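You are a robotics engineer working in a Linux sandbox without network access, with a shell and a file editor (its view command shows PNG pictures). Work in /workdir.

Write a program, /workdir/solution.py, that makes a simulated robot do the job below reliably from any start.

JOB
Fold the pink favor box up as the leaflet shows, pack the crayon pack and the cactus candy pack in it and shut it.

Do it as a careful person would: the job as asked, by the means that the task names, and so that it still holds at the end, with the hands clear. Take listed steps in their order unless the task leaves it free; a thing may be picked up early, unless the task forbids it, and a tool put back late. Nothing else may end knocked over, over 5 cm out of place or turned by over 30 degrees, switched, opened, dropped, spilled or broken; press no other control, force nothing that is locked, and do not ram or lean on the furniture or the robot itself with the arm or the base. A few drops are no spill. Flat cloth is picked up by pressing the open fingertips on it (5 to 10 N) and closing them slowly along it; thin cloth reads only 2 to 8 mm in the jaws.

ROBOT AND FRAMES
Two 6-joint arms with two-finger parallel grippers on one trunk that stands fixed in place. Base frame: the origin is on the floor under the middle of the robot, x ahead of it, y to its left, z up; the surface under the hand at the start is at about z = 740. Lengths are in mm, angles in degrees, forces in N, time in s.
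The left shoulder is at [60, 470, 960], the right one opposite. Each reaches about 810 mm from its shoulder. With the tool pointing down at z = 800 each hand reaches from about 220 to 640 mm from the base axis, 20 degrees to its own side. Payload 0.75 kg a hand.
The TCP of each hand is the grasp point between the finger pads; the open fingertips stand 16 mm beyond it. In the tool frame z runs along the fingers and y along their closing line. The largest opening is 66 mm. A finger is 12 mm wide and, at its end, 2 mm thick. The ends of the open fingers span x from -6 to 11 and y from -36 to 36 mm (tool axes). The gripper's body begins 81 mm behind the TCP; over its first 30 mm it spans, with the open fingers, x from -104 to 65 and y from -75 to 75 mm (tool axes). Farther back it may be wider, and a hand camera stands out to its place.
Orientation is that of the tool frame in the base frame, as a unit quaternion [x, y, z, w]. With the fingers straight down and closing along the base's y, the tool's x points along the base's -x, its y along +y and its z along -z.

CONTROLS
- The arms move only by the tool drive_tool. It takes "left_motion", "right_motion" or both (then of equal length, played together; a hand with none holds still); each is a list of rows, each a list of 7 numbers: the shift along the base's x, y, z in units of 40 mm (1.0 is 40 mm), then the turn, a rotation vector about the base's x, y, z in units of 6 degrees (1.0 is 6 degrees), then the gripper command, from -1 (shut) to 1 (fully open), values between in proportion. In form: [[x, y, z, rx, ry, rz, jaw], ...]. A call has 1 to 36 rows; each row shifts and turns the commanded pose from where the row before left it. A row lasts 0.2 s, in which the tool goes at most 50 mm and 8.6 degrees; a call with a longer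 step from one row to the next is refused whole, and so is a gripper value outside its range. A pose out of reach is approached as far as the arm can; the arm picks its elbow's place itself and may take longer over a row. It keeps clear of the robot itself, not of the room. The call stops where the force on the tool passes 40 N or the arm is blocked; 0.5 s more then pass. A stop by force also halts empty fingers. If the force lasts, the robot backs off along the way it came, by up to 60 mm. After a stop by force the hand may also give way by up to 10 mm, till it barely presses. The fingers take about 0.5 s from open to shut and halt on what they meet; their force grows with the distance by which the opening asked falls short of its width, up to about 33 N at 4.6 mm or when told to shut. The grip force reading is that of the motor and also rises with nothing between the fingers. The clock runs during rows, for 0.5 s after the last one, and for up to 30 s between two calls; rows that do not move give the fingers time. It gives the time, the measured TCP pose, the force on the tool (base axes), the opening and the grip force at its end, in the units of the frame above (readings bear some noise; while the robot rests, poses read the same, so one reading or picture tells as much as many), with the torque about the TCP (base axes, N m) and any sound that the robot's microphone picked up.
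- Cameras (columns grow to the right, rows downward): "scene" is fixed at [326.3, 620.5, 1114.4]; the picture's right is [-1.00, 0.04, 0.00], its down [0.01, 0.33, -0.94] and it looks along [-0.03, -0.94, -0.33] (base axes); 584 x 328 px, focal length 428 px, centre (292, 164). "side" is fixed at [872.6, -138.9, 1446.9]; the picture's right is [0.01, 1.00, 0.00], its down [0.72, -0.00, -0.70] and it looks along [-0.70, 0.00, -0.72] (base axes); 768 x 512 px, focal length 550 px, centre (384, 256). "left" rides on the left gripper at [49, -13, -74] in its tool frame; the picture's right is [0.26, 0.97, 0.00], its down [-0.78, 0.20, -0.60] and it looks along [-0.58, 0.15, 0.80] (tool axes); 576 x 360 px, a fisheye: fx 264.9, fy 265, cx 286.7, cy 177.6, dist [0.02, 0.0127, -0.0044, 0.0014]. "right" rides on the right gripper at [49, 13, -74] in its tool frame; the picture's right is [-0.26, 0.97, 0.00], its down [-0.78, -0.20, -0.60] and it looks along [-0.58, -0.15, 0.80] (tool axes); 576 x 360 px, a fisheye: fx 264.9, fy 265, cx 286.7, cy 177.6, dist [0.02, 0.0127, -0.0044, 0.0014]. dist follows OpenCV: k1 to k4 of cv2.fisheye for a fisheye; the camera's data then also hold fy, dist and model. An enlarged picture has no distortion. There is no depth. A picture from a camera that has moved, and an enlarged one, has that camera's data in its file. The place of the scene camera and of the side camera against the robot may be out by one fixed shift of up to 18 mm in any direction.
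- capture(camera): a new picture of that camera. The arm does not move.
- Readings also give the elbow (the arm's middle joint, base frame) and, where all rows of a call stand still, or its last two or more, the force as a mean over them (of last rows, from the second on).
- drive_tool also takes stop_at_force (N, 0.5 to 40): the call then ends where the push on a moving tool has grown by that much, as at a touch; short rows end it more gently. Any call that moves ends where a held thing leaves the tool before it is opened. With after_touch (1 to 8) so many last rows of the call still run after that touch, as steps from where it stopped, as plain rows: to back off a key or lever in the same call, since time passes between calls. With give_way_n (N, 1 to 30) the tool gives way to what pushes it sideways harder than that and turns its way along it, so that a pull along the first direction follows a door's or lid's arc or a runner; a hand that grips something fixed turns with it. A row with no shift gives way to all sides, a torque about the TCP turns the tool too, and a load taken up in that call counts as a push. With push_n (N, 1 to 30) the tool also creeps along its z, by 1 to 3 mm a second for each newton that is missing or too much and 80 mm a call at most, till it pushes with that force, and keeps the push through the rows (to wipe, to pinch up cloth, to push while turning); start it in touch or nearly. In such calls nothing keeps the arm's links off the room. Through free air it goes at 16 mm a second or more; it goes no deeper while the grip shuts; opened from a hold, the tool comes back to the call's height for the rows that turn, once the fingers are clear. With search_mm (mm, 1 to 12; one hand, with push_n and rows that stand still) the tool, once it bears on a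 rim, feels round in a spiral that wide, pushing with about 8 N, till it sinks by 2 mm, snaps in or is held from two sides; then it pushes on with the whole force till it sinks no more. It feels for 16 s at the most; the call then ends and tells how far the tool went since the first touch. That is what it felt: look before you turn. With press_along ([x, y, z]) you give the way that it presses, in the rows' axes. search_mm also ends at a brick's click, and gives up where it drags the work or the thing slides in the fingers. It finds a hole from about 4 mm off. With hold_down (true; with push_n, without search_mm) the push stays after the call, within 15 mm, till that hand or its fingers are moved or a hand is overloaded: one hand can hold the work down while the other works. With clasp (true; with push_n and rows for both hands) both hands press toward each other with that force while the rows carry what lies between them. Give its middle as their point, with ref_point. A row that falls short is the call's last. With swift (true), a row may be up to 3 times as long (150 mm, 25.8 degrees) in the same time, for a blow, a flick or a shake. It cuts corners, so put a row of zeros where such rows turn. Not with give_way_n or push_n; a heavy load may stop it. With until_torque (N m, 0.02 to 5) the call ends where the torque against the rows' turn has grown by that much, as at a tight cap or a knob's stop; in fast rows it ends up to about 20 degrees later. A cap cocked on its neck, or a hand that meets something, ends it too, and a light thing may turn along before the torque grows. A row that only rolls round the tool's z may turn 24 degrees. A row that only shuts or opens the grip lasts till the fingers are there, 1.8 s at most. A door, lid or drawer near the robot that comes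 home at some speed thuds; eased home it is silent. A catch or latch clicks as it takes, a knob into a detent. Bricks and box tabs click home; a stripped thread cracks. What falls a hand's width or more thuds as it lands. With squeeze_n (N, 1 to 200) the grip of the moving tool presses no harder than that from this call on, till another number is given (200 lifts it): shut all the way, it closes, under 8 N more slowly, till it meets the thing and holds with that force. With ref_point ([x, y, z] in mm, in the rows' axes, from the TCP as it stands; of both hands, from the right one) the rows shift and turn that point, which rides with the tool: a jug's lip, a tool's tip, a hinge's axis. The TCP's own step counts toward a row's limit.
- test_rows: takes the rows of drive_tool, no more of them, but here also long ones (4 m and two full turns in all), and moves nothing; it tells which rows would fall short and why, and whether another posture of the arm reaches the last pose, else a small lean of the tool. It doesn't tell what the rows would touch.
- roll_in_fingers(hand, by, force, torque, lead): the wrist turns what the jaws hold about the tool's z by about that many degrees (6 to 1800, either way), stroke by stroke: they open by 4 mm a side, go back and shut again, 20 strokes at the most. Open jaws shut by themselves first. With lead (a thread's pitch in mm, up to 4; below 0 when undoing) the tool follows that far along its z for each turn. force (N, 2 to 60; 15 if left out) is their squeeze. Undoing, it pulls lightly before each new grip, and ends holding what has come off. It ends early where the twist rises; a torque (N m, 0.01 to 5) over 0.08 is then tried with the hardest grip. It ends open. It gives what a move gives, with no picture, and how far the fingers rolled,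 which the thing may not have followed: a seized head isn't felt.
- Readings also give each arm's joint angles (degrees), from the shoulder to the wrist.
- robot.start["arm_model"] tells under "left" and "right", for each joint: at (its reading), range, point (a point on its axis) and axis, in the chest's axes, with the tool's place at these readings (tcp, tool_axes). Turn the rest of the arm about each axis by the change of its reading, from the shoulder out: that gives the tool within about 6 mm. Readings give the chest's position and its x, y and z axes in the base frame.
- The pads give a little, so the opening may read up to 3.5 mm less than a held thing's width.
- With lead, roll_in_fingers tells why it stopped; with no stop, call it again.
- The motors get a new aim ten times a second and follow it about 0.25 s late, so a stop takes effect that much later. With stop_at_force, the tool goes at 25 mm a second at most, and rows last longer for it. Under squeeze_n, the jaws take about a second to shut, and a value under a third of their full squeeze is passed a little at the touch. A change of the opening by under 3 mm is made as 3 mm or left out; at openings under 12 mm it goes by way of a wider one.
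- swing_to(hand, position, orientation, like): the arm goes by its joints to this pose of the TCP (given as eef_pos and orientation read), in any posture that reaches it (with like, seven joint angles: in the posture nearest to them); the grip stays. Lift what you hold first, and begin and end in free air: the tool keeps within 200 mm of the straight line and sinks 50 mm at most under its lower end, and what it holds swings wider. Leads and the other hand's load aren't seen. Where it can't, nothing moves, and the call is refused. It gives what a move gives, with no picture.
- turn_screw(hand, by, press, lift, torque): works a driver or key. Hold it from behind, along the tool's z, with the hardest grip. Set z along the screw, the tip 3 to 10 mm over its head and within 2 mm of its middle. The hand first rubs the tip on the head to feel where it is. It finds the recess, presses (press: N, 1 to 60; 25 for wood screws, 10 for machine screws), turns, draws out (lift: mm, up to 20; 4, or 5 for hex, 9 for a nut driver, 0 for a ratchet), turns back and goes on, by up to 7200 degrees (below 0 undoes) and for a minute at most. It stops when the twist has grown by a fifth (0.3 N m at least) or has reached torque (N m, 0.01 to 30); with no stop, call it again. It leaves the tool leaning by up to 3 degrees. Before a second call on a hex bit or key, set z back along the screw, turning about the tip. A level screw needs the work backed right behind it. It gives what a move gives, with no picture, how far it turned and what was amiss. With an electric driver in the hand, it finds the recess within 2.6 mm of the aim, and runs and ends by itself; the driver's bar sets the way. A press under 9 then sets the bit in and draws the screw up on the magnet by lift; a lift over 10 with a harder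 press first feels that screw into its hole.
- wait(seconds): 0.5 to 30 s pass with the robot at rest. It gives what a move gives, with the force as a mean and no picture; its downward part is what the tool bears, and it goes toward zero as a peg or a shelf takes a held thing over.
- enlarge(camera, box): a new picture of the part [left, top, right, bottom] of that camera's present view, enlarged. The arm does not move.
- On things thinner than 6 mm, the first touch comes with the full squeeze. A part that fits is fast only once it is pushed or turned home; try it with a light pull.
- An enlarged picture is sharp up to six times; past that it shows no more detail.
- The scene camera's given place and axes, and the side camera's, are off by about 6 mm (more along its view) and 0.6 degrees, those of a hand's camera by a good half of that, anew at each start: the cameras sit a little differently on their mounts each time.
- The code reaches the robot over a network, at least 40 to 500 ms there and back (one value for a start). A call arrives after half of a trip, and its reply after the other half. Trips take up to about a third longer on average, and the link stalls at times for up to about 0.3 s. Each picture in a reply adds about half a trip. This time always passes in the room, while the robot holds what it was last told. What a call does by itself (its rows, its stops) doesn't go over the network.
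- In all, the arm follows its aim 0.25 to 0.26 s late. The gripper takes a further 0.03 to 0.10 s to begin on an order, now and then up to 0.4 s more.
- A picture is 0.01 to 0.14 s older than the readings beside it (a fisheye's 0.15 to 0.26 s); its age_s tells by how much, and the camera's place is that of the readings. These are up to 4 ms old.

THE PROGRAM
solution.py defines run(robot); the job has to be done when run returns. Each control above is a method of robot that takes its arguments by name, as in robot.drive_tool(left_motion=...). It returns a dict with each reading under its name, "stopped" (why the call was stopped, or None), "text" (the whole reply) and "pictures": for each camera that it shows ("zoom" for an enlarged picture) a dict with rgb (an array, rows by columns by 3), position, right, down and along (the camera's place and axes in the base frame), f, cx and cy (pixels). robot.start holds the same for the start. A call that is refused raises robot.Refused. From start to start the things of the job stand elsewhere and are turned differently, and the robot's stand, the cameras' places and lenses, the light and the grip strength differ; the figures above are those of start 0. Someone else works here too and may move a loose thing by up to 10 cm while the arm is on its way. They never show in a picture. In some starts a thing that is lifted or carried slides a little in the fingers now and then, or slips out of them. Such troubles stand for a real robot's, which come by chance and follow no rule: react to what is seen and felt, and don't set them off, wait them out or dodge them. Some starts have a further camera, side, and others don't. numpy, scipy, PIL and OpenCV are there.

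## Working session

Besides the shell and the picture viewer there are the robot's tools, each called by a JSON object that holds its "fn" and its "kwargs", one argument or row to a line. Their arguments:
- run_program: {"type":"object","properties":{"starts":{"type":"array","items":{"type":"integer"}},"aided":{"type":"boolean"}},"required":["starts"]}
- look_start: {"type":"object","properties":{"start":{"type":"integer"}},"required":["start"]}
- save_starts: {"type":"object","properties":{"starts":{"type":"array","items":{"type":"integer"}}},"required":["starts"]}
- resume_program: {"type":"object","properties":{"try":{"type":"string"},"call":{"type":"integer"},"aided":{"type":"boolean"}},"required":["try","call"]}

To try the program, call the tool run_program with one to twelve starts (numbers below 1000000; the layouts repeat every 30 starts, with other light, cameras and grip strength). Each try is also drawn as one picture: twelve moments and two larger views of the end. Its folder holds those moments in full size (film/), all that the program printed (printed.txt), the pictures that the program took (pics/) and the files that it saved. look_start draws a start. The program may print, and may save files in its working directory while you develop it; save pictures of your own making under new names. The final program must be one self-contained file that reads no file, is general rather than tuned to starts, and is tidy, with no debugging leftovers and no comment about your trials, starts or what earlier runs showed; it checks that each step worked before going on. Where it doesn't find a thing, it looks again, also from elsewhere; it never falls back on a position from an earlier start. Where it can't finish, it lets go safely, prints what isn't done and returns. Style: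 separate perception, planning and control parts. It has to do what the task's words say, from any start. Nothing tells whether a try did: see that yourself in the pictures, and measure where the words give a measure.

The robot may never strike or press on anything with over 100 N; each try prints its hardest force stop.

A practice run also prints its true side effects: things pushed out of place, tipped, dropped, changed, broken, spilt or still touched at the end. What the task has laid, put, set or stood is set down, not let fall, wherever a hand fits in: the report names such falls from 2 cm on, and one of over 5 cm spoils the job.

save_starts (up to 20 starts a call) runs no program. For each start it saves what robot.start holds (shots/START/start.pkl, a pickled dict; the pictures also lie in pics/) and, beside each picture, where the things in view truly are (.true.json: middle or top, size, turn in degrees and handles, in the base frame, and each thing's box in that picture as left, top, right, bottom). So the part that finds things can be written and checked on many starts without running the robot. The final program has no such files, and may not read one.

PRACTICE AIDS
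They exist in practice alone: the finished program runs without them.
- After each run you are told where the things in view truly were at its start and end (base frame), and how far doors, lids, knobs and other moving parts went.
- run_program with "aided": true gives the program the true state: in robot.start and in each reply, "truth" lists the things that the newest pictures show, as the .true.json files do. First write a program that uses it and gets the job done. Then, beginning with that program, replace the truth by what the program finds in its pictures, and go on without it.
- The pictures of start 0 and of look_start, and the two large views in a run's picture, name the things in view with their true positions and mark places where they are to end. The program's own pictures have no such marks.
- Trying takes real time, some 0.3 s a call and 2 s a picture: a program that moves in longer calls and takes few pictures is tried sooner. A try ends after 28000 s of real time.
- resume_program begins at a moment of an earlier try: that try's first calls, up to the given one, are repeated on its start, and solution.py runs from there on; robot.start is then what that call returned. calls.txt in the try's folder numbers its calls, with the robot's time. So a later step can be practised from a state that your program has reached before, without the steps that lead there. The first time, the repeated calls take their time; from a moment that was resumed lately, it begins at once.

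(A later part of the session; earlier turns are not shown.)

```bash
cd /workdir && sed -n 1441,1740p solution.py
```

```text
            self.grip_back_wall()
            self.raise_side(left, 28, [right.by((0, 0, 22), 40)], [right.by((0, 0, 0), 40), right.push(15)])
            for _ in range(3):
                self.square_front_wall()
                self.square_back_wall()
                if self.roll_side(left):
                    break
        except Setback:
            self.withdraw(left)
            self.look({"left outer": self.fold("left outer"), "back": 87, "right back ear": 170})
            raise
        finally:
            self.release_back_wall()

    def grip_back_wall(self):
        """While the left hand holds the floor, the right one raises the back wall and grips it with its ear."""
        left, right = self.both
        self.move(right.astride(24, 68, 70, 0.4, 0.45, 80), right.astride(60, 52, 70, 0.45, 0.42),
                  right.astride(96, 36, 70, 0.45, 0.42))
        self.move(right.astride(94, 36, 66, 0.3, 0.42, opening=40), right.astride(92, 36, 58, 0, 0.42, opening=30),
                  right.astride(91, 36, 58, 0, 0.42, opening=6, roll=90), right.jaws(0), right.pause(0.4),
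                  left.push(12))
        self.move(left.push(0), left.at((-25, 40, 115)), left.at((-25, 170, 115)), left.aside(), free=True)
        self.look({"back": 87, "right back ear": 170})
        if self.fold("back") < 72 or right.arm.width < 1:
            raise Setback("the back wall is not in the fingers")
        if self.astray():
            self.bring_back(right)

    def square_front_wall(self):
        """Push the front wall upright. It stays nearly so, and the side wall's top can then pass over its ear."""
        left = self.left

        def finger(u, up, speed):
            return left.finger((u, 15, up), self.HOLDING, 36, BACKWARD, speed)

        self.reach_in(left)
        self.move(finger(-82, 75, 150), finger(-82, 44, 80), finger(-52, 44, 40), left.pause(0.4), finger(-70, 46, 25))
        self.move(finger(-75, 100, 150), left.at((-25, 170, 120)), left.aside(), free=True)
        self.tracker.expect({"front": 86}, 3)

    def square_back_wall(self):
        """Turn the grip about the back wall's crease till that is nearly upright, for the side to lean on."""
        right = self.right
        for _ in range(2):
            short = np.clip(87.5 - self.fold("back"), -7, 7)
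            if abs(short) < 2.5:
                return
            upright = right.turned(right.to(*right.arm.aim(), rows=3), (FLOOR_U, 0, 0), short)
            self.move(right.push(6), upright, right.push(15))
            self.look({"back": 87})

    def release_back_wall(self):
        """Let go of the back wall; unless the left side keeps it up, it is let down along its arc."""
        right = self.right
        if self.side_stands(self.left):
            angle, away = 84, [right.by((0, 20, 25), 60), right.by((0, 90, 45), 80)]
        else:
            self.reach_in(self.left)
            self.hold_floor(self.left)
            angle, away = 42, [right.astride(*pose) for pose in ((90, 36, 66, 0.3, 0.42), (60, 52, 70, 0.45, 0.42),
                                                                 (26, 68, 70, 0.4, 0.45), (26, 68, 170, 0.4, 0.45, 80))]
        self.move(right.push(0), right.jaws(40), right.pause(0.2), *away,
                  right.at((10, 190, 115)), right.aside(), free=True)
        self.tracker.expect({"back": angle, "right back ear": 110})

    def close_right_side(self):
        """Hold the left wall, push the pried wing back, tip the box to get under the right side, and roll that in."""
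        left, right = self.both
        self.grip_left_wall()
        if self.fold("right outer") < 15:
            self.move(right.at((0, 150, 118), (50,), 0, swing=True), right.at((5, 106, 118)),
                      right.at((74, 106, 118), speed=70), right.pause(0.4),
                      right.at((30, 110, 118)), right.at((15, 160, 110)), free=True)
            self.tracker.expect({"right wing": 0, "lid": -2, "right back ear": 130})
        self.raise_side(right, -5, [self.on_left_wall(9, up=3)], [self.on_left_wall(-1), left.push(15)])
        for _ in range(3):
            if self.roll_side(right):
                break
        self.release_left_wall()

    def on_left_wall(self, tilt, opening=0, up=0):
        """The left jaws round the left wall, with the box tipped toward it by `tilt`."""
        place = (-10, 88 + 42 * sin(tilt) - 3 * cos(tilt), 42 * cos(tilt) + 3 * sin(tilt) + up)
        return self.left.at(place, (tilt, 0, 180, -10), opening, 50)

    def grip_left_wall(self):
        left = self.left
        self.approach(lambda: [left.at((-10, 85, 85), (0, 0, 180, -10), OPEN, swing=True)])
        self.move(self.on_left_wall(0, 40), left.jaws(0), left.pause(0.4))
        if self.astray():
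            self.bring_back(left)

    def release_left_wall(self):
        left = self.left
        self.move(left.push(0), left.jaws(40), left.by((0, 0, 50)), left.aside(), free=True)

    def keep_at_workplace(self):
        if self.astray():
            self.grip_left_wall()
            self.release_left_wall()

    def raise_side(self, hand, u, lift, lower):
        """Crease a side wall: a finger gets under it between the other hand's `lift` and `lower` keys."""
        def under(angle, radius=95, speed=60, **more):
            place = (u * max(0, 1 - angle / 60), FLOOR_V + radius * cos(angle), max(5, HALF_CARD + radius * sin(angle)))
            return hand.finger(place, (50,), OPEN, INWARD, speed, **more)

        if self.fold(f"{hand.name} outer") > 32:
            self.move(*lower)
            return
        self.approach(lambda: [under(15, 145, 150, swing=True)])
        self.move(under(0, 135, 80), exact=True)
        self.move(*lift)
        self.move(under(0, 92, 50))
        self.move(*lower)
        self.move(*[under(angle) for angle in (15, 30, 50, 70, 85, 98)])
        self.move(under(80, speed=90), under(55, speed=90), under(45, 150, 120))
        self.tracker.expect({f"{hand.name} outer": 44})

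    def roll_side(self, hand):
        """Roll a side wall over its ears, pinch it flat and draw it down so that its tabs enter the floor.

        A straight wall is pushed over by one finger; one that is curled already is wrapped by both.
        """
        outer, top, inner = (f"{hand.name} {part}" for part in ("outer", "top", "inner"))
        curl = self.fold(top) + self.fold(inner)

        def finger(out, up, lean, opening=OPEN, speed=40, **more):
            return hand.finger((0, out, up), (lean, 0, 180, -10), opening, OUTWARD, speed, **more)

        def behind(angle, bend, lean, along, gap=0, speed=40, **more):
            place = outer_face("left inner", along, 0, {"left outer": angle, "left top": max(bend, curl)}, gap)
            return finger(*place[1:], lean, OPEN, speed, **more)

        self.driver.heard = ""
        if curl < 75:
            self.approach(lambda: [behind(42, 2, 8, 45, 40, 150, swing=True), behind(42, 2, 8, 40, 20, 80)],
                          {outer: 44})
            sweep = [behind(60, 5, 14, 30, 12), behind(80, 8, 17, 15, 4), behind(90, 35, 17, 14),
                     behind(90, 70, 12, 15, speed=30), finger(65, 50, 3, speed=30)]
        else:
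            self.approach(lambda: [finger(80, 100, 17, speed=120, swing=True)])
            sweep = [finger(66, 57, 17), finger(57, 58, 17), finger(42, 65, 17), finger(25, 68, 17),
                     finger(47, 60, 17, 44), finger(51, 47, 8, 42)]
        self.tracker.expect({top: 30, inner: 40})
        self.move(*sweep)
        self.move(finger(62, 36, -2, 33), finger(62, 9, -3, 33))
        self.move(finger(85, 10, -3, 0), hand.pause(0.4))
        self.move(hand.pause(0.6), finger(85, 4, -3, 0), hand.push(14, rows=3), squeeze_n=6)
        self.move(hand.push(0), finger(65, 8, -3, 40), finger(65, 65, -3, 40, 100), finger(60, 95, -3, OPEN, 100),
                  squeeze_n=200)
        self.look({outer: 90, top: 82, inner: 98})
        if not self.side_stands(hand):
            self.look({top: 40, inner: 62})
        return self.side_stands(hand)

    # ---- packing

    def pack(self, name):
        """Carry a pack low over the table, lift it over the wall in front of the wing and set it on the floor."""
        hand, width = self.hands[PACKS[name][0]], PACKS[name][2]
        lean = (0, 0, 180, -12)
        self.keep_at_workplace()
        self.pick(name, hand.point((3, 29, 0))[:2], self.tracker.place()[2:], (-12,))
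        self.move(hand.by((0, 0, 15), 60), hand.at((-15, 190, 22), lean, swing=True), free=True)
        self.look()
        self.check_grip(name)
        self.move(hand.at((-20, 150, 78), lean), hand.at((-20, 50, 78)), hand.at((3, 29, 78)), exact=True)
        self.check_grip(name)
        self.move(hand.at((3, 29, 9), speed=80), hand.pause(0.4), hand.jaws(width + 8))
        self.move(hand.at((3, 29, 70)), hand.at((-10, 29, 100), opening=OPEN), free=True, squeeze_n=200)
        pictures = self.look()
        self.move(hand.at((-20, 170, 110)), hand.aside(), free=True)
        if max(area_in_box(self.tracker, picture, name) for picture in pictures) < 1200:
            raise Setback(f"the {name} is not in the box")

    # ---- the lid

    def pinch_wing(self, hand, lean, sweep, height):
        """Sweep a wing round the lid's edge and pinch it against the lid.

        The box turns along in the other hand's grip, so each part of the arc is aimed anew.
        """
        wing = f"{hand.name} wing"

        def finger(u, out, opening, speed=60, up=sweep, **more):
            return hand.with_lid(hand.finger((u, out, up), lean, opening, BACKWARD, speed, **more), self.fold("lid"))

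        for _ in range(3):
            closing, pinch = finger(36, 50, 30, up=height), finger(54, 50, 0, up=height)
            if self.fold(wing) > 55:
                self.move(finger(23, 150, 46, 120, swing=True), free=True)
            else:
                self.move(finger(82, 150, 1, 120, swing=True), finger(80, 109, 1, 100), free=True)
                self.move(finger(50, 108, 20))
                for angle, opening in ((35, 30), (48, 40), (62, 46), (80, 46)):
                    self.move(finger(FLOOR_U - 33 * sin(angle), 75 + 33 * cos(angle), opening))
                    self.look({wing: angle}, slide=10)
            self.move(finger(23, 72, 46), finger(27, 59, 40), closing)
            self.move(pinch, hand.pause(0.4))
            if hand.holds_two_layers():
                return
            self.move(hand.jaws(40), hand.by((0, 110, 10), 80), free=True)
            self.look({wing: 45}, slide=10)
        raise Setback("the wing was not caught")

    def check_pinch(self, hand):
        """Feel a pinch once the other hand has let go; till then a wing that lies askew can pass for a folded one."""
        self.look({f"{hand.name} wing": 170 if hand.holds_two_layers() else 10}, slide=10)
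        if not hand.holds_two_layers():
            raise Setback(f"the {hand.name} wing is not folded")

    def fold_wings(self):
        """Each hand holds the lid while the other folds a wing; the left one keeps its pinch."""
        left, right = self.both
        if self.fold("right wing") < 30:
            self.keep_at_workplace()
        self.approach(lambda: [left.at((56, 170, 120), (70, 0, -90), OPEN, swing=True),
                               right.at((40, 185, 125), (70, 0, 90), OPEN, swing=True)])
        if self.fold("left wing") > 55:
            self.move(right.at((0, 130, 60), (40,), 0, swing=True), right.at((0, 94, 35), speed=60), free=True)
            self.pinch_wing(left, (70, 0, -90), 122, 128)
        else:
            self.move(left.at((56, 150, 116), opening=50), left.at((56.5, 48, 116), speed=90),
                      left.jaws(0), left.pause(0.4), right.at((80, 170, 120), opening=0))
            if not 0.8 < left.arm.width < 4:
                raise Setback("the lid is not in the fingers")
            self.pinch_wing(right, (70, 0, 90), 116, 116)
            self.move(left.jaws(40), left.by((0, 105, 0)), free=True)
            self.check_pinch(right)
            self.pinch_wing(left, (70, 0, -90), 122, 128)
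            self.move(right.by((-10, 2, 0), 60, opening=50), right.by((-14, 50, 12), 80, opening=OPEN))
        self.move(right.at((40, 150, 145), opening=OPEN), free=True)
        self.tracker.expect({"right wing": 100})
        self.check_pinch(left)

    def shut_lid(self):
        """Tilt the lid, bend its flap under, let that dip behind the front wall, and press the lid down."""
        left, right = self.both

        def lid(angle, **more):
            return left.with_lid(left.at((54, 50, 128), (70, 0, -90), 0, 70, **more), angle)

        def tuck(u, up, pitch=-15, speed=60, **more):
            return right.finger((u, -15, up), (12, 0, -90, pitch), OPEN, BACKWARD, speed, **more)

        if left.arm.opening > 0:
            self.fold_wings()
        self.bring_back(left, -7)
        self.move(*map(lid, np.linspace(self.fold("lid"), 48, 5)[1:]), right.at((0, 160, 190)))
        self.look({"lid": 48})
        self.move(tuck(-48, 185, -5, 150, swing=True), tuck(-53, 158, -10), free=True)
        self.move(tuck(-62, 125), tuck(-60, 95), tuck(-50, 75), tuck(-20, 80))
        self.move(tuck(-30, 70, rows=3), tuck(-40, 60, rows=3), lid(58, rows=3), lid(68, rows=3))
        self.move(tuck(-66, 72), tuck(-70, 110), free=True)
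        self.look({"lid": 68, "tuck": 103}, slide=10)
        if self.fold("tuck") < 80:
            raise Setback("the flap is not behind the front wall")
        self.move(right.at((-30, 0, 125)), right.at((-30, 0, 115), (0, 0, -90), 0), right.at((-30, 0, 86), speed=60))
        position, axes = left.arm.aim()
        self.move(left.jaws(16), left.pause(0.2), left.to(position - 80 * axes[:, 2], speed=70))
        self.move(right.at((-30, 0, 60), speed=40), right.push(15), right.pause(1))
        self.move(right.push(0), right.at((-30, 25, 120)), right.at((-30, 150, 130)), right.aside(),
                  left.aside(), free=True)
        self.look({"lid": 90, "tuck": 90, "left wing": 100})
        if self.fold("lid") < 82:
            raise Setback("the lid does not stay shut")

    def check_wings(self):
        """Look from above, where a wing that was left outside shows against the table."""
        self.move(*[hand.at((-15, 115, 150), (0,), OPEN, swing=True) for hand in self.both], free=True)
        self.look({"left wing": 100, "right wing": 100})
        self.move(*[hand.aside() for hand in self.both], free=True)
        if min(self.fold("left wing"), self.fold("right wing")) < 60:
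            raise Setback("a wing sticks out")


def run(robot):
    """Take the steps in their order, each one up to five times."""
    job = Job(robot)
    steps, setbacks = job.steps(), []
    while steps and len(setbacks) < 5:
        _, step, *arguments = steps[0]
        try:
            if setbacks:
                job.recover()
            step(*arguments)
            steps, setbacks = steps[1:], []
        except (Setback, robot.Refused, np.linalg.LinAlgError) as setback:
            setbacks.append(setback)
    if steps:
        with suppress(Setback):
            job.back_off()
        print(f"Gave up, as {setbacks[-1]}. Not done: {'; '.join(step[0] for step in steps)}.")
```

{"fn": "run_program", "kwargs": {
  "starts": [1200,1201,1203,1204,1207,1208,1209,1212,1213,1215,1216,1218]
}}

```text
start 1200: the program ran to its end; ended at 772 s after 408 calls; force stops 0; side effects: none; picture: runs/084_start1200/film.png
truly, at the start (base frame, mm): pink favor box middle [247.0, -71.0, 741.0], turned -92.0 degrees; crayon pack middle [419.0, 97.0, 749.0], turned 40.0 degrees; pink favor box inside top [251.0, -72.0, 743.0], turned -92.0 degrees; cactus candy pack middle [391.0, -376.0, 750.0], turned -105.0 degrees; pink favor box left back ear middle [333.0, 36.0, 741.0], turned to 0.0 degrees (shut 90.0, open 0.0); pink favor box left lid wing middle [417.0, 20.0, 741.0], turned to 0.0 degrees (shut 90.0, open 0.0); pink favor box left outer wall middle [250.0, 45.0, 741.0], turned to -0.0 degrees (shut 90.0, open 0.0); pink favor box left wall top middle [251.0, 75.0, 741.0], turned to 0.0 degrees (shut 90.0, open 0.0); pink favor box left inner wall middle [252.0, 106.0, 741.0], turned to 0.0 degrees (shut 90.0, open 0.0); pink favor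 box back wall middle [331.0, -74.0, 741.0], turned to -0.0 degrees (shut 90.0, open 0.0); pink favor box lid middle [413.0, -77.0, 741.0], turned to -0.0 degrees (shut 90.0, open 0.0); pink favor box right lid wing middle [411.0, -174.0, 741.0], turned to 0.0 degrees (shut 90.0, open 0.0); pink favor box left front ear middle [168.0, 41.0, 741.0], turned to -0.0 degrees (shut 90.0, open 0.0); pink favor box tuck flap middle [492.0, -79.0, 741.0], turned to -0.0 degrees (shut 90.0, open 0.0); pink favor box right back ear middle [326.0, -184.0, 741.0], turned to 0.0 degrees (shut 90.0, open 0.0); pink favor box front wall middle [163.0, -69.0, 741.0], turned to 0.0 degrees (shut 90.0, open 0.0)
truly, at the end (base frame, mm): pink favor box middle [369.0, -8.0, 741.0], turned -91.0 degrees; crayon pack middle [372.0, 26.0, 752.0], turned -1.0 degrees; pink favor box inside top [373.0, -8.0, 743.0], turned -91.0 degrees; cactus candy pack middle [368.0, -36.0, 753.0], turned -1.0 degrees; pink favor box right wall top middle [368.0, -93.0, 796.0], turned to 93.0 degrees (shut 90.0, open 0.0); pink favor box left wall top middle [370.0, 77.0, 796.0], turned to 92.1 degrees (shut 90.0, open 0.0); pink favor box left outer wall middle [370.0, 81.0, 769.0], turned to 89.5 degrees (shut 90.0, open 0.0); pink favor box right outer wall middle [368.0, -96.0, 769.0], turned to 89.5 degrees (shut 90.0, open 0.0); pink favor box left front ear middle [338.0, 78.0, 768.0], turned to 89.5 degrees (shut 90.0, open 0.0); pink favor box left inner wall middle [370.0, 74.0, 769.0], turned to 87.2 degrees (shut 90.0, open 0.0); pink favor box right front ear middle [336.0, -93.0, 768.0], turned to 89.5 degrees (shut 90.0, open 0.0); pink favor box right inner wall middle [368.0, -89.0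, 769.0], turned to 86.3 degrees (shut 90.0, open 0.0); pink favor box right back ear middle [399.0, -93.0, 767.0], turned to 89.5 degrees (shut 90.0, open 0.0); pink favor box right lid wing middle [368.0, -80.0, 775.0], turned to 103.3 degrees (shut 90.0, open 0.0); pink favor box left lid wing middle [370.0, 65.0, 775.0], turned to 103.3 degrees (shut 90.0, open 0.0); pink favor box left back ear middle [402.0, 77.0, 767.0], turned to 89.5 degrees (shut 90.0, open 0.0)
truly, parts that move: pink favor box left back ear turns from 90 (shut) to 0 (open) degrees: 0 at the start, 0 to 172 on the way, 89.5 at the end; pink favor box left lid wing turns from 90 (shut) to 0 (open) degrees: 0 at the start, 0 to 172 on the way, 103.3 at the end; pink favor box left outer wall turns from 90 (shut) to 0 (open) degrees: -0 at the start, -0 to 90.5 on the way, 89.5 at the end; pink favor box left wall top turns from 90 (shut) to 0 (open) degrees: 0 at the start, 0 to 98.5 on the way, 92.1 at the end; pink favor box left inner wall turns from 90 (shut) to 0 (open) degrees: 0 at the start, 0 to 110.2 on the way, 87.2 at the end; pink favor box back wall turns from 90 (shut) to 0 (open) degrees: -0 at the start, -0 to 94.5 on the way, 91.2 at the end; pink favor box lid turns from 90 (shut) to 0 (open) degrees: -0 at the start, -2.9 to 91.2 on the way, 91.2 at the end; pink favor box right lid wing turns from 90 (shut) to 0 (open) degrees: 0 at the start, 0 to 172 on the way, 103.3 at the end

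start 1201: the program ran to its end; ended at 844 s after 417 calls; force stops 0; side effects: none; picture: runs/084_start1201/film.png
truly, at the start (base frame, mm): pink favor box middle [344.0, 13.0, 741.0], turned -87.0 degrees; crayon pack middle [562.0, 202.0, 749.0], turned 3.0 degrees; pink favor box inside top [348.0, 13.0, 743.0], turned -87.0 degrees; cactus candy pack middle [380.0, -244.0, 750.0], turned 105.0 degrees; pink favor box right inner wall middle [352.0, -164.0, 741.0], turned to 0.0 degrees (shut 90.0, open 0.0); pink favor box right wall top middle [351.0, -134.0, 741.0], turned to 0.0 degrees (shut 90.0, open 0.0); pink favor box right outer wall middle [349.0, -103.0, 741.0], turned to -0.0 degrees (shut 90.0, open 0.0); pink favor box right front ear middle [267.0, -101.0, 741.0], turned to -0.0 degrees (shut 90.0, open 0.0); pink favor box right back ear middle [432.0, -93.0, 741.0], turned to 0.0 degrees (shut 90.0, open 0.0); pink favor box front wall middle [261.0, 9.0, 741.0], turned to 0.0 degrees (shut 90.0, open 0.0); pink favor box back wall middle [428.0, 16.0, 741.0], turned to -0.0 degrees (shut 90.0, open 0.0); pink favor box right lid wing middle [516.0, -77.0, 741.0], turned to 0.0 degrees (shut 90.0, open 0.0); pink favor box lid middle [510.0, 20.0, 741.0], turned to -0.0 degrees (shut 90.0, open 0.0); pink favor box left front ear middle [256.0, 118.0, 741.0], turned to -0.0 degrees (shut 90.0, open 0.0); pink favor box left outer wall middle [339.0, 128.0, 741.0], turned to -0.0 degrees (shut 90.0, open 0.0); pink favor box left back ear middle [422.0, 126.0, 741.0], turned to 0.0 degrees (shut 90.0, open 0.0)
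truly, at the end (base frame, mm): pink favor box middle [376.0, -10.0, 741.0], turned -87.0 degrees; crayon pack middle [379.0, 22.0, 752.0], turned 2.0 degrees; pink favor box inside top [380.0, -10.0, 743.0], turned -87.0 degrees; cactus candy pack middle [380.0, -42.0, 753.0], turned -176.0 degrees; pink favor box left wall top middle [372.0, 75.0, 796.0], turned to 92.2 degrees (shut 90.0, open 0.0); pink favor box right wall top middle [381.0, -95.0, 796.0], turned to 93.6 degrees (shut 90.0, open 0.0); pink favor box left outer wall middle [372.0, 78.0, 769.0], turned to 89.5 degrees (shut 90.0, open 0.0); pink favor box right outer wall middle [381.0, -99.0, 769.0], turned to 89.5 degrees (shut 90.0, open 0.0); pink favor box right front ear middle [349.0, -97.0, 768.0], turned to 89.5 degrees (shut 90.0, open 0.0); pink favor box left inner wall middle [372.0, 71.0, 769.0], turned to 87.0 degrees (shut 90.0, open 0.0); pink favor box left back ear middle [403.0, 76.0, 767.0], turned to 89.5 degrees (shut 90.0, open 0.0); pink favor box left front ear middle [340.0, 73.0, 768.0], turned to 89.5 degrees (shut 90.0, open 0.0); pink favor box right inner wall middle [381.0, -92.0, 769.0], turned to 85.7 degrees (shut 90.0, open 0.0); pink favor box left lid wing middle [373.0, 62.0, 775.0], turned to 103.3 degrees (shut 90.0, open 0.0); pink favor box right lid wing middle [380.0, -83.0, 775.0], turned to 103.3 degrees (shut 90.0, open 0.0); pink favor box right back ear middle [412.0, -94.0, 767.0], turned to 89.5 degrees (shut 90.0, open 0.0)
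truly, parts that move: pink favor box right inner wall turns from 90 (shut) to 0 (open) degrees: 0 at the start, 0 to 108.6 on the way, 85.7 at the end; pink favor box right wall top turns from 90 (shut) to 0 (open) degrees: 0 at the start, 0 to 98.5 on the way, 93.6 at the end; pink favor box right outer wall turns from 90 (shut) to 0 (open) degrees: -0 at the start, -0 to 90.8 on the way, 89.5 at the end; pink favor box right front ear turns from 90 (shut) to 0 (open) degrees: -0 at the start, -28.1 to 172 on the way, 89.5 at the end; pink favor box right back ear turns from 90 (shut) to 0 (open) degrees: 0 at the start, 0 to 172 on the way, 89.5 at the end; pink favor box front wall turns from 90 (shut) to 0 (open) degrees: 0 at the start, 0 to 147 on the way, 89.2 at the end; pink favor box back wall turns from 90 (shut) to 0 (open) degrees: -0 at the start, -0 to 91.7 on the way, 91.3 at the end; pink favor box right lid wing turns from 90 (shut) to 0 (open) degrees: 0 at the start, -2.3 to 172 on the way, 103.3 at the end

start 1203: the program ran to its end; ended at 710 s after 393 calls; force stops 0; side effects: none; picture: runs/084_start1203/film.png
truly, at the start (base frame, mm): pink favor box middle [248.0, -17.0, 741.0], turned -118.0 degrees; crayon pack middle [398.0, 280.0, 749.0], turned -63.0 degrees; pink favor box inside top [252.0, -19.0, 743.0], turned -118.0 degrees; cactus candy pack middle [372.0, -267.0, 750.0], turned -132.0 degrees; pink favor box left inner wall middle [331.0, 139.0, 741.0], turned to 0.0 degrees (shut 90.0, open 0.0); pink favor box left wall top middle [317.0, 112.0, 741.0], turned to 0.0 degrees (shut 90.0, open 0.0); pink favor box left outer wall middle [303.0, 85.0, 741.0], turned to -0.0 degrees (shut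 90.0, open 0.0); pink favor box right lid wing middle [350.0, -182.0, 741.0], turned to 0.0 degrees (shut 90.0, open 0.0); pink favor box right back ear middle [269.0, -153.0, 741.0], turned to 0.0 degrees (shut 90.0, open 0.0); pink favor box left front ear middle [227.0, 119.0, 741.0], turned to -0.0 degrees (shut 90.0, open 0.0); pink favor box left back ear middle [373.0, 41.0, 741.0], turned to 0.0 degrees (shut 90.0, open 0.0); pink favor box lid middle [395.0, -95.0, 741.0], turned to -0.0 degrees (shut 90.0, open 0.0); pink favor box back wall middle [322.0, -57.0, 741.0], turned to -0.0 degrees (shut 90.0, open 0.0); pink favor box right outer wall middle [194.0, -120.0, 741.0], turned to -0.0 degrees (shut 90.0, open 0.0); pink favor box tuck flap middle [464.0, -132.0, 741.0], turned to -0.0 degrees (shut 90.0, open 0.0); pink favor box right wall top middle [179.0, -147.0, 741.0], turned to 0.0 degrees (shut 90.0, open 0.0)
truly, at the end (base frame, mm): pink favor box middle [385.0, 1.0, 741.0], turned -87.0 degrees; crayon pack middle [382.0, 35.0, 752.0], turned 4.0 degrees; pink favor box inside top [389.0, 1.0, 743.0], turned -87.0 degrees; cactus candy pack middle [390.0, -28.0, 753.0], turned -177.0 degrees; pink favor box right wall top middle [390.0, -84.0, 796.0], turned to 93.6 degrees (shut 90.0, open 0.0); pink favor box left wall top middle [380.0, 86.0, 796.0], turned to 92.3 degrees (shut 90.0, open 0.0); pink favor box right outer wall middle [390.0, -87.0, 769.0], turned to 89.5 degrees (shut 90.0, open 0.0); pink favor box left outer wall middle [380.0, 89.0, 769.0], turned to 89.5 degrees (shut 90.0, open 0.0); pink favor box right front ear middle [358.0, -86.0, 768.0], turned to 89.5 degrees (shut 90.0, open 0.0); pink favor box right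 inner wall middle [390.0, -80.0, 769.0], turned to 85.6 degrees (shut 90.0, open 0.0); pink favor box left inner wall middle [380.0, 82.0, 769.0], turned to 87.0 degrees (shut 90.0, open 0.0); pink favor box left front ear middle [348.0, 84.0, 768.0], turned to 89.5 degrees (shut 90.0, open 0.0); pink favor box left back ear middle [411.0, 88.0, 767.0], turned to 89.5 degrees (shut 90.0, open 0.0); pink favor box right lid wing middle [389.0, -71.0, 775.0], turned to 103.3 degrees (shut 90.0, open 0.0); pink favor box left lid wing middle [381.0, 73.0, 775.0], turned to 103.3 degrees (shut 90.0, open 0.0); pink favor box right back ear middle [421.0, -82.0, 767.0], turned to 89.5 degrees (shut 90.0, open 0.0)
truly, parts that move: pink favor box left inner wall turns from 90 (shut) to 0 (open) degrees: 0 at the start, 0 to 103.3 on the way, 87 at the end; pink favor box left wall top turns from 90 (shut) to 0 (open) degrees: 0 at the start, 0 to 97.9 on the way, 92.3 at the end; pink favor box left outer wall turns from 90 (shut) to 0 (open) degrees: -0 at the start, -0 to 90.5 on the way, 89.5 at the end; pink favor box right lid wing turns from 90 (shut) to 0 (open) degrees: 0 at the start, 0 to 172 on the way, 103.3 at the end; pink favor box right back ear turns from 90 (shut) to 0 (open) degrees: 0 at the start, 0 to 172 on the way, 89.5 at the end; pink favor box left front ear turns from 90 (shut) to 0 (open) degrees: -0 at the start, -27.9 to 172 on the way, 89.5 at the end; pink favor box left back ear turns from 90 (shut) to 0 (open) degrees: 0 at the start, 0 to 172 on the way, 89.5 at the end; pink favor box lid turns from 90 (shut) to 0 (open) degrees: -0 at the start, -2.3 to 91.2 on the way, 91.2 at the end

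start 1204: the program ran to its end; ended at 735 s after 440 calls; force stops 0; side effects: none; picture: runs/084_start1204/film.png
truly, at the start (base frame, mm): pink favor box middle [334.0, -37.0, 741.0], turned -116.0 degrees; crayon pack middle [536.0, 320.0, 749.0], turned -110.0 degrees; pink favor box inside top [337.0, -38.0, 743.0], turned -116.0 degrees; cactus candy pack middle [477.0, -335.0, 750.0], turned 61.0 degrees; pink favor box left front ear middle [306.0, 98.0, 741.0], turned to -0.0 degrees (shut 90.0, open 0.0); pink favor box left outer wall middle [384.0, 68.0, 741.0], turned to -0.0 degrees (shut 90.0, open 0.0); pink favor box left wall top middle [397.0, 96.0, 741.0], turned to 0.0 degrees (shut 90.0, open 0.0); pink favor box left inner wall middle [410.0, 123.0, 741.0], turned to 0.0 degrees (shut 90.0, open 0.0); pink favor box front wall middle [258.0, -1.0, 741.0], turned to 0.0 degrees (shut 90.0, open 0.0); pink favor box left back ear middle [456.0, 27.0, 741.0], turned to 0.0 degrees (shut 90.0, open 0.0); pink favor box back wall middle [409.0, -73.0, 741.0], turned to -0.0 degrees (shut 90.0, open 0.0); pink favor box right outer wall middle [283.0, -141.0, 741.0], turned to -0.0 degrees (shut 90.0, open 0.0); pink favor box left lid wing middle [527.0, -22.0, 741.0], turned to 0.0 degrees (shut 90.0, open 0.0); pink favor box right wall top middle [270.0, -169.0, 741.0], turned to 0.0 degrees (shut 90.0, open 0.0); pink favor box right front ear middle [212.0, -100.0, 741.0], turned to -0.0 degrees (shut 90.0, open 0.0); pink favor box right inner wall middle [257.0, -196.0, 741.0], turned to 0.0 degrees (shut 90.0, open 0.0)
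truly, at the end (base frame, mm): pink favor box middle [389.0, -8.0, 741.0], turned -87.0 degrees; crayon pack middle [391.0, 25.0, 752.0], turned -177.0 degrees; pink favor box inside top [393.0, -8.0, 743.0], turned -87.0 degrees; cactus candy pack middle [390.0, -38.0, 753.0], turned 3.0 degrees; pink favor box left wall top middle [385.0, 77.0, 796.0], turned to 92.4 degrees (shut 90.0, open 0.0); pink favor box right wall top middle [394.0, -93.0, 796.0], turned to 92.9 degrees (shut 90.0, open 0.0); pink favor box right outer wall middle [394.0, -97.0, 769.0], turned to 89.5 degrees (shut 90.0, open 0.0); pink favor box left outer wall middle [384.0, 80.0, 769.0], turned to 89.5 degrees (shut 90.0, open 0.0); pink favor box right front ear middle [362.0, -95.0, 768.0], turned to 89.5 degrees (shut 90.0, open 0.0); pink favor box right inner wall middle [394.0, -90.0, 769.0], turned to 86.4 degrees (shut 90.0, open 0.0); pink favor box left inner wall middle [385.0, 73.0, 769.0], turned to 86.9 degrees (shut 90.0, open 0.0); pink favor box left back ear middle [416.0, 78.0, 767.0], turned to 89.5 degrees (shut 90.0, open 0.0); pink favor box left front ear middle [353.0, 75.0, 768.0], turned to 89.5 degrees (shut 90.0, open 0.0); pink favor box right lid wing middle [393.0, -81.0, 775.0], turned to 103.3 degrees (shut 90.0, open 0.0); pink favor box left lid wing middle [385.0, 64.0, 775.0], turned to 103.3 degrees (shut 90.0, open 0.0); pink favor box right back ear middle [425.0, -92.0, 767.0], turned to 89.5 degrees (shut 90.0, open 0.0)
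truly, parts that move: pink favor box left front ear turns from 90 (shut) to 0 (open) degrees: -0 at the start, -27.9 to 172 on the way, 89.5 at the end; pink favor box left outer wall turns from 90 (shut) to 0 (open) degrees: -0 at the start, -0 to 90.5 on the way, 89.5 at the end; pink favor box left wall top turns from 90 (shut) to 0 (open) degrees: 0 at the start, 0 to 97.9 on the way, 92.4 at the end; pink favor box left inner wall turns from 90 (shut) to 0 (open) degrees: 0 at the start, 0 to 111.1 on the way, 86.9 at the end; pink favor box front wall turns from 90 (shut) to 0 (open) degrees: 0 at the start, 0 to 146.6 on the way, 89.2 at the end; pink favor box left back ear turns from 90 (shut) to 0 (open) degrees: 0 at the start, 0 to 172 on the way, 89.5 at the end; pink favor box back wall turns from 90 (shut) to 0 (open) degrees: -0 at the start, -0 to 95 on the way, 91.3 at the end; pink favor box right outer wall turns from 90 (shut) to 0 (open) degrees: -0 at the start, -0 to 90.8 on the way, 89.5 at the end

start 1207: the program ran to its end; ended at 712 s after 419 calls; force stops 0; side effects: none; picture: runs/084_start1207/film.png
truly, at the start (base frame, mm): pink favor box middle [261.0, -60.0, 741.0], turned -64.0 degrees; crayon pack middle [303.0, 301.0, 749.0], turned 75.0 degrees; pink favor box inside top [264.0, -59.0, 743.0], turned -64.0 degrees; cactus candy pack middle [294.0, -336.0, 750.0], turned 73.0 degrees; pink favor box left lid wing middle [369.0, 100.0, 741.0], turned to 0.0 degrees (shut 90.0, open 0.0); pink favor box left back ear middle [287.0, 74.0, 741.0], turned to 0.0 degrees (shut 90.0, open 0.0); pink favor box lid middle [411.0, 12.0, 741.0], turned to -0.0 degrees (shut 90.0, open 0.0); pink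 favor box back wall middle [336.0, -24.0, 741.0], turned to -0.0 degrees (shut 90.0, open 0.0); pink favor box right inner wall middle [338.0, -220.0, 741.0], turned to 0.0 degrees (shut 90.0, open 0.0); pink favor box right wall top middle [325.0, -193.0, 741.0], turned to 0.0 degrees (shut 90.0, open 0.0); pink favor box tuck flap middle [481.0, 46.0, 741.0], turned to -0.0 degrees (shut 90.0, open 0.0); pink favor box right outer wall middle [311.0, -165.0, 741.0], turned to -0.0 degrees (shut 90.0, open 0.0); pink favor box left outer wall middle [210.0, 44.0, 741.0], turned to -0.0 degrees (shut 90.0, open 0.0); pink favor box right back ear middle [383.0, -123.0, 741.0], turned to 0.0 degrees (shut 90.0, open 0.0); pink favor box left wall top middle [197.0, 72.0, 741.0], turned to 0.0 degrees (shut 90.0, open 0.0); pink favor box right lid wing middle [454.0, -75.0, 741.0], turned to 0.0 degrees (shut 90.0, open 0.0)
truly, at the end (base frame, mm): pink favor box middle [391.0, 0.0, 741.0], turned -87.0 degrees; crayon pack middle [392.0, 34.0, 752.0], turned 3.0 degrees; pink favor box inside top [395.0, 0.0, 743.0], turned -87.0 degrees; cactus candy pack middle [394.0, -30.0, 753.0], turned 3.0 degrees; pink favor box left wall top middle [386.0, 85.0, 796.0], turned to 91.2 degrees (shut 90.0, open 0.0); pink favor box right wall top middle [396.0, -85.0, 796.0], turned to 93.5 degrees (shut 90.0, open 0.0); pink favor box left outer wall middle [386.0, 88.0, 769.0], turned to 89.5 degrees (shut 90.0, open 0.0); pink favor box right outer wall middle [396.0, -89.0, 769.0], turned to 89.5 degrees (shut 90.0, open 0.0); pink favor box right front ear middle [364.0, -87.0, 768.0], turned to 89.5 degrees (shut 90.0, open 0.0); pink favor box left inner wall middle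 [386.0, 81.0, 769.0], turned to 88.1 degrees (shut 90.0, open 0.0); pink favor box right inner wall middle [396.0, -82.0, 769.0], turned to 85.7 degrees (shut 90.0, open 0.0); pink favor box left back ear middle [417.0, 86.0, 767.0], turned to 89.5 degrees (shut 90.0, open 0.0); pink favor box left lid wing middle [387.0, 72.0, 775.0], turned to 103.3 degrees (shut 90.0, open 0.0); pink favor box right lid wing middle [395.0, -73.0, 775.0], turned to 103.3 degrees (shut 90.0, open 0.0); pink favor box right back ear middle [427.0, -83.0, 767.0], turned to 89.5 degrees (shut 90.0, open 0.0); pink favor box lid middle [392.0, 0.0, 794.0], turned to 91.2 degrees (shut 90.0, open 0.0)
truly, parts that move: pink favor box left lid wing turns from 90 (shut) to 0 (open) degrees: 0 at the start, 0 to 172 on the way, 103.3 at the end; pink favor box left back ear turns from 90 (shut) to 0 (open) degrees: 0 at the start, 0 to 172 on the way, 89.5 at the end; pink favor box lid turns from 90 (shut) to 0 (open) degrees: -0 at the start, -4.1 to 91.2 on the way, 91.2 at the end; pink favor box back wall turns from 90 (shut) to 0 (open) degrees: -0 at the start, -0 to 95.5 on the way, 91.2 at the end; pink favor box right inner wall turns from 90 (shut) to 0 (open) degrees: 0 at the start, 0 to 105.8 on the way, 85.7 at the end; pink favor box right wall top turns from 90 (shut) to 0 (open) degrees: 0 at the start, 0 to 98.6 on the way, 93.5 at the end; pink favor box tuck flap turns from 90 (shut) to 0 (open) degrees: -0 at the start, -3.4 to 116.5 on the way, 88.3 at the end; pink favor box right outer wall turns from 90 (shut) to 0 (open) degrees: -0 at the start, -0 to 90.7 on the way, 89.5 at the end

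start 1208: the program ran to its end; ended at 647 s after 392 calls; force stops 0; side effects: none; picture: runs/084_start1208/film.png
truly, at the start (base frame, mm): pink favor box middle [369.0, 68.0, 741.0], turned -102.0 degrees; crayon pack middle [511.0, 283.0, 749.0], turned 101.0 degrees; pink favor box inside top [373.0, 67.0, 743.0], turned -102.0 degrees; cactus candy pack middle [537.0, -167.0, 750.0], turned 69.0 degrees; pink favor box right outer wall middle [345.0, -45.0, 741.0], turned to -0.0 degrees (shut 90.0, open 0.0); pink favor box right wall top middle [339.0, -76.0, 741.0], turned to 0.0 degrees (shut 90.0, open 0.0); pink favor box right inner wall middle [333.0, -105.0, 741.0], turned to 0.0 degrees (shut 90.0, open 0.0); pink favor box right back ear middle [427.0, -56.0, 741.0], turned to 0.0 degrees (shut 90.0, open 0.0); pink favor box right front ear middle [265.0, -22.0, 741.0], turned to -0.0 degrees (shut 90.0, open 0.0); pink favor box left front ear middle [310.0, 193.0, 741.0], turned to -0.0 degrees (shut 90.0, open 0.0); pink favor box left outer wall middle [392.0, 182.0, 741.0], turned to -0.0 degrees (shut 90.0, open 0.0); pink favor box front wall middle [287.0, 85.0, 741.0], turned to 0.0 degrees (shut 90.0, open 0.0); pink favor box left wall top middle [399.0, 212.0, 741.0], turned to 0.0 degrees (shut 90.0, open 0.0); pink favor box back wall middle [451.0, 51.0, 741.0], turned to -0.0 degrees (shut 90.0, open 0.0); pink favor box right lid wing middle [513.0, -61.0, 741.0], turned to 0.0 degrees (shut 90.0, open 0.0); pink favor box left inner wall middle [405.0, 242.0, 741.0], turned to 0.0 degrees (shut 90.0, open 0.0)
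truly, at the end (base frame, mm): pink favor box middle [379.0, -12.0, 741.0], turned -90.0 degrees; crayon pack middle [387.0, 18.0, 752.0], turned -1.0 degrees; pink favor box inside top [383.0, -12.0, 743.0], turned -90.0 degrees; cactus candy pack middle [383.0, -41.0, 753.0], turned -1.0 degrees; pink favor box left wall top middle [379.0, 73.0, 796.0], turned to 92.2 degrees (shut 90.0, open 0.0); pink favor box right wall top middle [378.0, -97.0, 796.0], turned to 93.5 degrees (shut 90.0, open 0.0); pink favor box left outer wall middle [379.0, 77.0, 769.0], turned to 89.5 degrees (shut 90.0, open 0.0); pink favor box right outer wall middle [378.0, -100.0, 769.0], turned to 89.5 degrees (shut 90.0, open 0.0); pink favor box left front ear middle [347.0, 73.0, 768.0], turned to 89.5 degrees (shut 90.0, open 0.0); pink favor box left inner wall middle [379.0, 70.0, 769.0], turned to 87.0 degrees (shut 90.0, open 0.0); pink favor box right front ear middle [346.0, -97.0, 768.0], turned to 89.5 degrees (shut 90.0, open 0.0); pink favor box left lid wing middle [380.0, 61.0, 775.0], turned to 103.3 degrees (shut 90.0, open 0.0); pink favor box left back ear middle [411.0, 73.0, 767.0], turned to 89.5 degrees (shut 90.0, open 0.0); pink favor box right inner wall middle [378.0, -93.0, 769.0], turned to 85.7 degrees (shut 90.0, open 0.0); pink favor box right lid wing middle [379.0, -84.0, 775.0], turned to 103.3 degrees (shut 90.0, open 0.0); pink favor box right back ear middle [410.0, -97.0, 767.0], turned to 89.5 degrees (shut 90.0, open 0.0)
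truly, parts that move: pink favor box right outer wall turns from 90 (shut) to 0 (open) degrees: -0 at the start, -0 to 90.8 on the way, 89.5 at the end; pink favor box right wall top turns from 90 (shut) to 0 (open) degrees: 0 at the start, 0 to 98.5 on the way, 93.5 at the end; pink favor box right inner wall turns from 90 (shut) to 0 (open) degrees: 0 at the start, 0 to 111.7 on the way, 85.7 at the end; pink favor box right back ear turns from 90 (shut) to 0 (open) degrees: 0 at the start, 0 to 172 on the way, 89.5 at the end; pink favor box right front ear turns from 90 (shut) to 0 (open) degrees: -0 at the start, -30.1 to 172 on the way, 89.5 at the end; pink favor box left front ear turns from 90 (shut) to 0 (open) degrees: -0 at the start, -30.1 to 172 on the way, 89.5 at the end; pink favor box left outer wall turns from 90 (shut) to 0 (open) degrees: -0 at the start, -0 to 90.5 on the way, 89.5 at the end; pink favor box front wall turns from 90 (shut) to 0 (open) degrees: 0 at the start, 0 to 147.4 on the way, 89.3 at the end

start 1209: the program ran to its end; ended at 606 s after 378 calls; force stops 0; side effects: none; picture: runs/084_start1209/film.png
truly, at the start (base frame, mm): pink favor box middle [350.0, -109.0, 741.0], turned -88.0 degrees; crayon pack middle [504.0, 360.0, 749.0], turned 153.0 degrees; pink favor box inside top [354.0, -109.0, 743.0], turned -88.0 degrees; cactus candy pack middle [386.0, -478.0, 750.0], turned 114.0 degrees; pink favor box left wall top middle [346.0, 38.0, 741.0], turned to 0.0 degrees (shut 90.0, open 0.0); pink favor box left inner wall middle [345.0, 68.0, 741.0], turned to 0.0 degrees (shut 90.0, open 0.0); pink favor box left outer wall middle [347.0, 7.0, 741.0], turned to -0.0 degrees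 (shut 90.0, open 0.0); pink favor box right inner wall middle [356.0, -286.0, 741.0], turned to 0.0 degrees (shut 90.0, open 0.0); pink favor box right wall top middle [355.0, -256.0, 741.0], turned to 0.0 degrees (shut 90.0, open 0.0); pink favor box right back ear middle [436.0, -216.0, 741.0], turned to 0.0 degrees (shut 90.0, open 0.0); pink favor box left back ear middle [429.0, 3.0, 741.0], turned to 0.0 degrees (shut 90.0, open 0.0); pink favor box right outer wall middle [354.0, -225.0, 741.0], turned to -0.0 degrees (shut 90.0, open 0.0); pink favor box left front ear middle [264.0, -2.0, 741.0], turned to -0.0 degrees (shut 90.0, open 0.0); pink favor box right lid wing middle [521.0, -201.0, 741.0], turned to 0.0 degrees (shut 90.0, open 0.0); pink favor box right front ear middle [271.0, -221.0, 741.0], turned to -0.0 degrees (shut 90.0, open 0.0); pink favor box left lid wing middle [515.0, -7.0, 741.0], turned to 0.0 degrees (shut 90.0, open 0.0)
truly, at the end (base frame, mm): pink favor box middle [377.0, -7.0, 741.0], turned -88.0 degrees; crayon pack middle [378.0, 26.0, 752.0], turned -178.0 degrees; pink favor box inside top [381.0, -7.0, 743.0], turned -88.0 degrees; cactus candy pack middle [381.0, -36.0, 753.0], turned -178.0 degrees; pink favor box left wall top middle [374.0, 78.0, 796.0], turned to 92.3 degrees (shut 90.0, open 0.0); pink favor box right wall top middle [381.0, -92.0, 796.0], turned to 93.1 degrees (shut 90.0, open 0.0); pink favor box left outer wall middle [374.0, 81.0, 769.0], turned to 89.5 degrees (shut 90.0, open 0.0); pink favor box right outer wall middle [381.0, -96.0, 769.0], turned to 89.5 degrees (shut 90.0, open 0.0); pink favor box right front ear middle [349.0, -93.0, 768.0], turned to 89.5 degrees (shut 90.0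, open 0.0); pink favor box left inner wall middle [374.0, 74.0, 769.0], turned to 86.9 degrees (shut 90.0, open 0.0); pink favor box right inner wall middle [381.0, -89.0, 769.0], turned to 86.2 degrees (shut 90.0, open 0.0); pink favor box left front ear middle [342.0, 77.0, 768.0], turned to 89.5 degrees (shut 90.0, open 0.0); pink favor box left back ear middle [405.0, 79.0, 767.0], turned to 89.5 degrees (shut 90.0, open 0.0); pink favor box left lid wing middle [375.0, 65.0, 775.0], turned to 103.3 degrees (shut 90.0, open 0.0); pink favor box right lid wing middle [380.0, -80.0, 775.0], turned to 103.3 degrees (shut 90.0, open 0.0); pink favor box right back ear middle [412.0, -91.0, 767.0], turned to 89.5 degrees (shut 90.0, open 0.0)
truly, parts that move: pink favor box left wall top turns from 90 (shut) to 0 (open) degrees: 0 at the start, 0 to 98.1 on the way, 92.3 at the end; pink favor box left inner wall turns from 90 (shut) to 0 (open) degrees: 0 at the start, 0 to 111.4 on the way, 86.9 at the end; pink favor box left outer wall turns from 90 (shut) to 0 (open) degrees: -0 at the start, -0 to 90.5 on the way, 89.5 at the end; pink favor box right inner wall turns from 90 (shut) to 0 (open) degrees: 0 at the start, 0 to 110.8 on the way, 86.2 at the end; pink favor box right wall top turns from 90 (shut) to 0 (open) degrees: 0 at the start, 0 to 98.6 on the way, 93.1 at the end; pink favor box right back ear turns from 90 (shut) to 0 (open) degrees: 0 at the start, 0 to 172 on the way, 89.5 at the end; pink favor box left back ear turns from 90 (shut) to 0 (open) degrees: 0 at the start, 0 to 172 on the way, 89.5 at the end; pink favor box right outer wall turns from 90 (shut) to 0 (open) degrees: -0 at the start, -0 to 90.8 on the way, 89.5 at the end

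start 1212: the program ran to its end; ended at 680 s after 412 calls; force stops 0; side effects: none; picture: runs/084_start1212/film.png
truly, at the start (base frame, mm): pink favor box middle [289.0, -124.0, 741.0], turned -95.0 degrees; crayon pack middle [339.0, 176.0, 749.0], turned 153.0 degrees; pink favor box inside top [293.0, -125.0, 743.0], turned -95.0 degrees; cactus candy pack middle [393.0, -337.0, 750.0], turned -49.0 degrees; pink favor box right inner wall middle [275.0, -301.0, 741.0], turned to 0.0 degrees (shut 90.0, open 0.0); pink favor box right wall top middle [277.0, -271.0, 741.0], turned to 0.0 degrees (shut 90.0, open 0.0); pink favor box right back ear middle [362.0, -240.0, 741.0], turned to 0.0 degrees (shut 90.0, open 0.0); pink favor box right outer wall middle [279.0, -240.0, 741.0], turned to -0.0 degrees (shut 90.0, open 0.0); pink favor box right lid wing middle [448.0, -235.0, 741.0], turned to 0.0 degrees (shut 90.0, open 0.0); pink favor box left wall top middle [300.0, 22.0, 741.0], turned to 0.0 degrees (shut 90.0, open 0.0); pink favor box left inner wall middle [303.0, 52.0, 741.0], turned to 0.0 degrees (shut 90.0, open 0.0); pink favor box left outer wall middle [298.0, -9.0, 741.0], turned to -0.0 degrees (shut 90.0, open 0.0); pink favor box left front ear middle [215.0, -8.0, 741.0], turned to -0.0 degrees (shut 90.0, open 0.0); pink favor box left back ear middle [380.0, -22.0, 741.0], turned to 0.0 degrees (shut 90.0, open 0.0); pink favor box right front ear middle [198.0, -227.0, 741.0], turned to -0.0 degrees (shut 90.0, open 0.0); pink favor box back wall middle [373.0, -131.0, 741.0], turned to -0.0 degrees (shut 90.0, open 0.0)
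truly, at the end (base frame, mm): pink favor box middle [387.0, 3.0, 741.0], turned -85.0 degrees; crayon pack middle [383.0, 36.0, 752.0], turned -175.0 degrees; pink favor box inside top [391.0, 3.0, 743.0], turned -85.0 degrees; cactus candy pack middle [391.0, -27.0, 753.0], turned 4.0 degrees; pink favor box right wall top middle [394.0, -82.0, 796.0], turned to 93.5 degrees (shut 90.0, open 0.0); pink favor box left wall top middle [380.0, 88.0, 796.0], turned to 91.5 degrees (shut 90.0, open 0.0); pink favor box right outer wall middle [394.0, -86.0, 769.0], turned to 89.5 degrees (shut 90.0, open 0.0); pink favor box left outer wall middle [379.0, 91.0, 769.0], turned to 89.5 degrees (shut 90.0, open 0.0); pink favor box right front ear middle [362.0, -85.0, 768.0], turned to 89.5 degrees (shut 90.0, open 0.0); pink favor box right inner wall middle [394.0, -78.0, 769.0], turned to 85.7 degrees (shut 90.0, open 0.0); pink favor box left inner wall middle [380.0, 84.0, 769.0], turned to 87.8 degrees (shut 90.0, open 0.0); pink favor box left back ear middle [411.0, 90.0, 767.0], turned to 89.5 degrees (shut 90.0, open 0.0); pink favor box left front ear middle [348.0, 85.0, 768.0], turned to 89.5 degrees (shut 90.0, open 0.0); pink favor box right lid wing middle [393.0, -69.0, 775.0], turned to 103.3 degrees (shut 90.0, open 0.0); pink favor box left lid wing middle [381.0, 75.0, 775.0], turned to 103.3 degrees (shut 90.0, open 0.0); pink favor box right back ear middle [425.0, -80.0, 767.0], turned to 89.5 degrees (shut 90.0, open 0.0)
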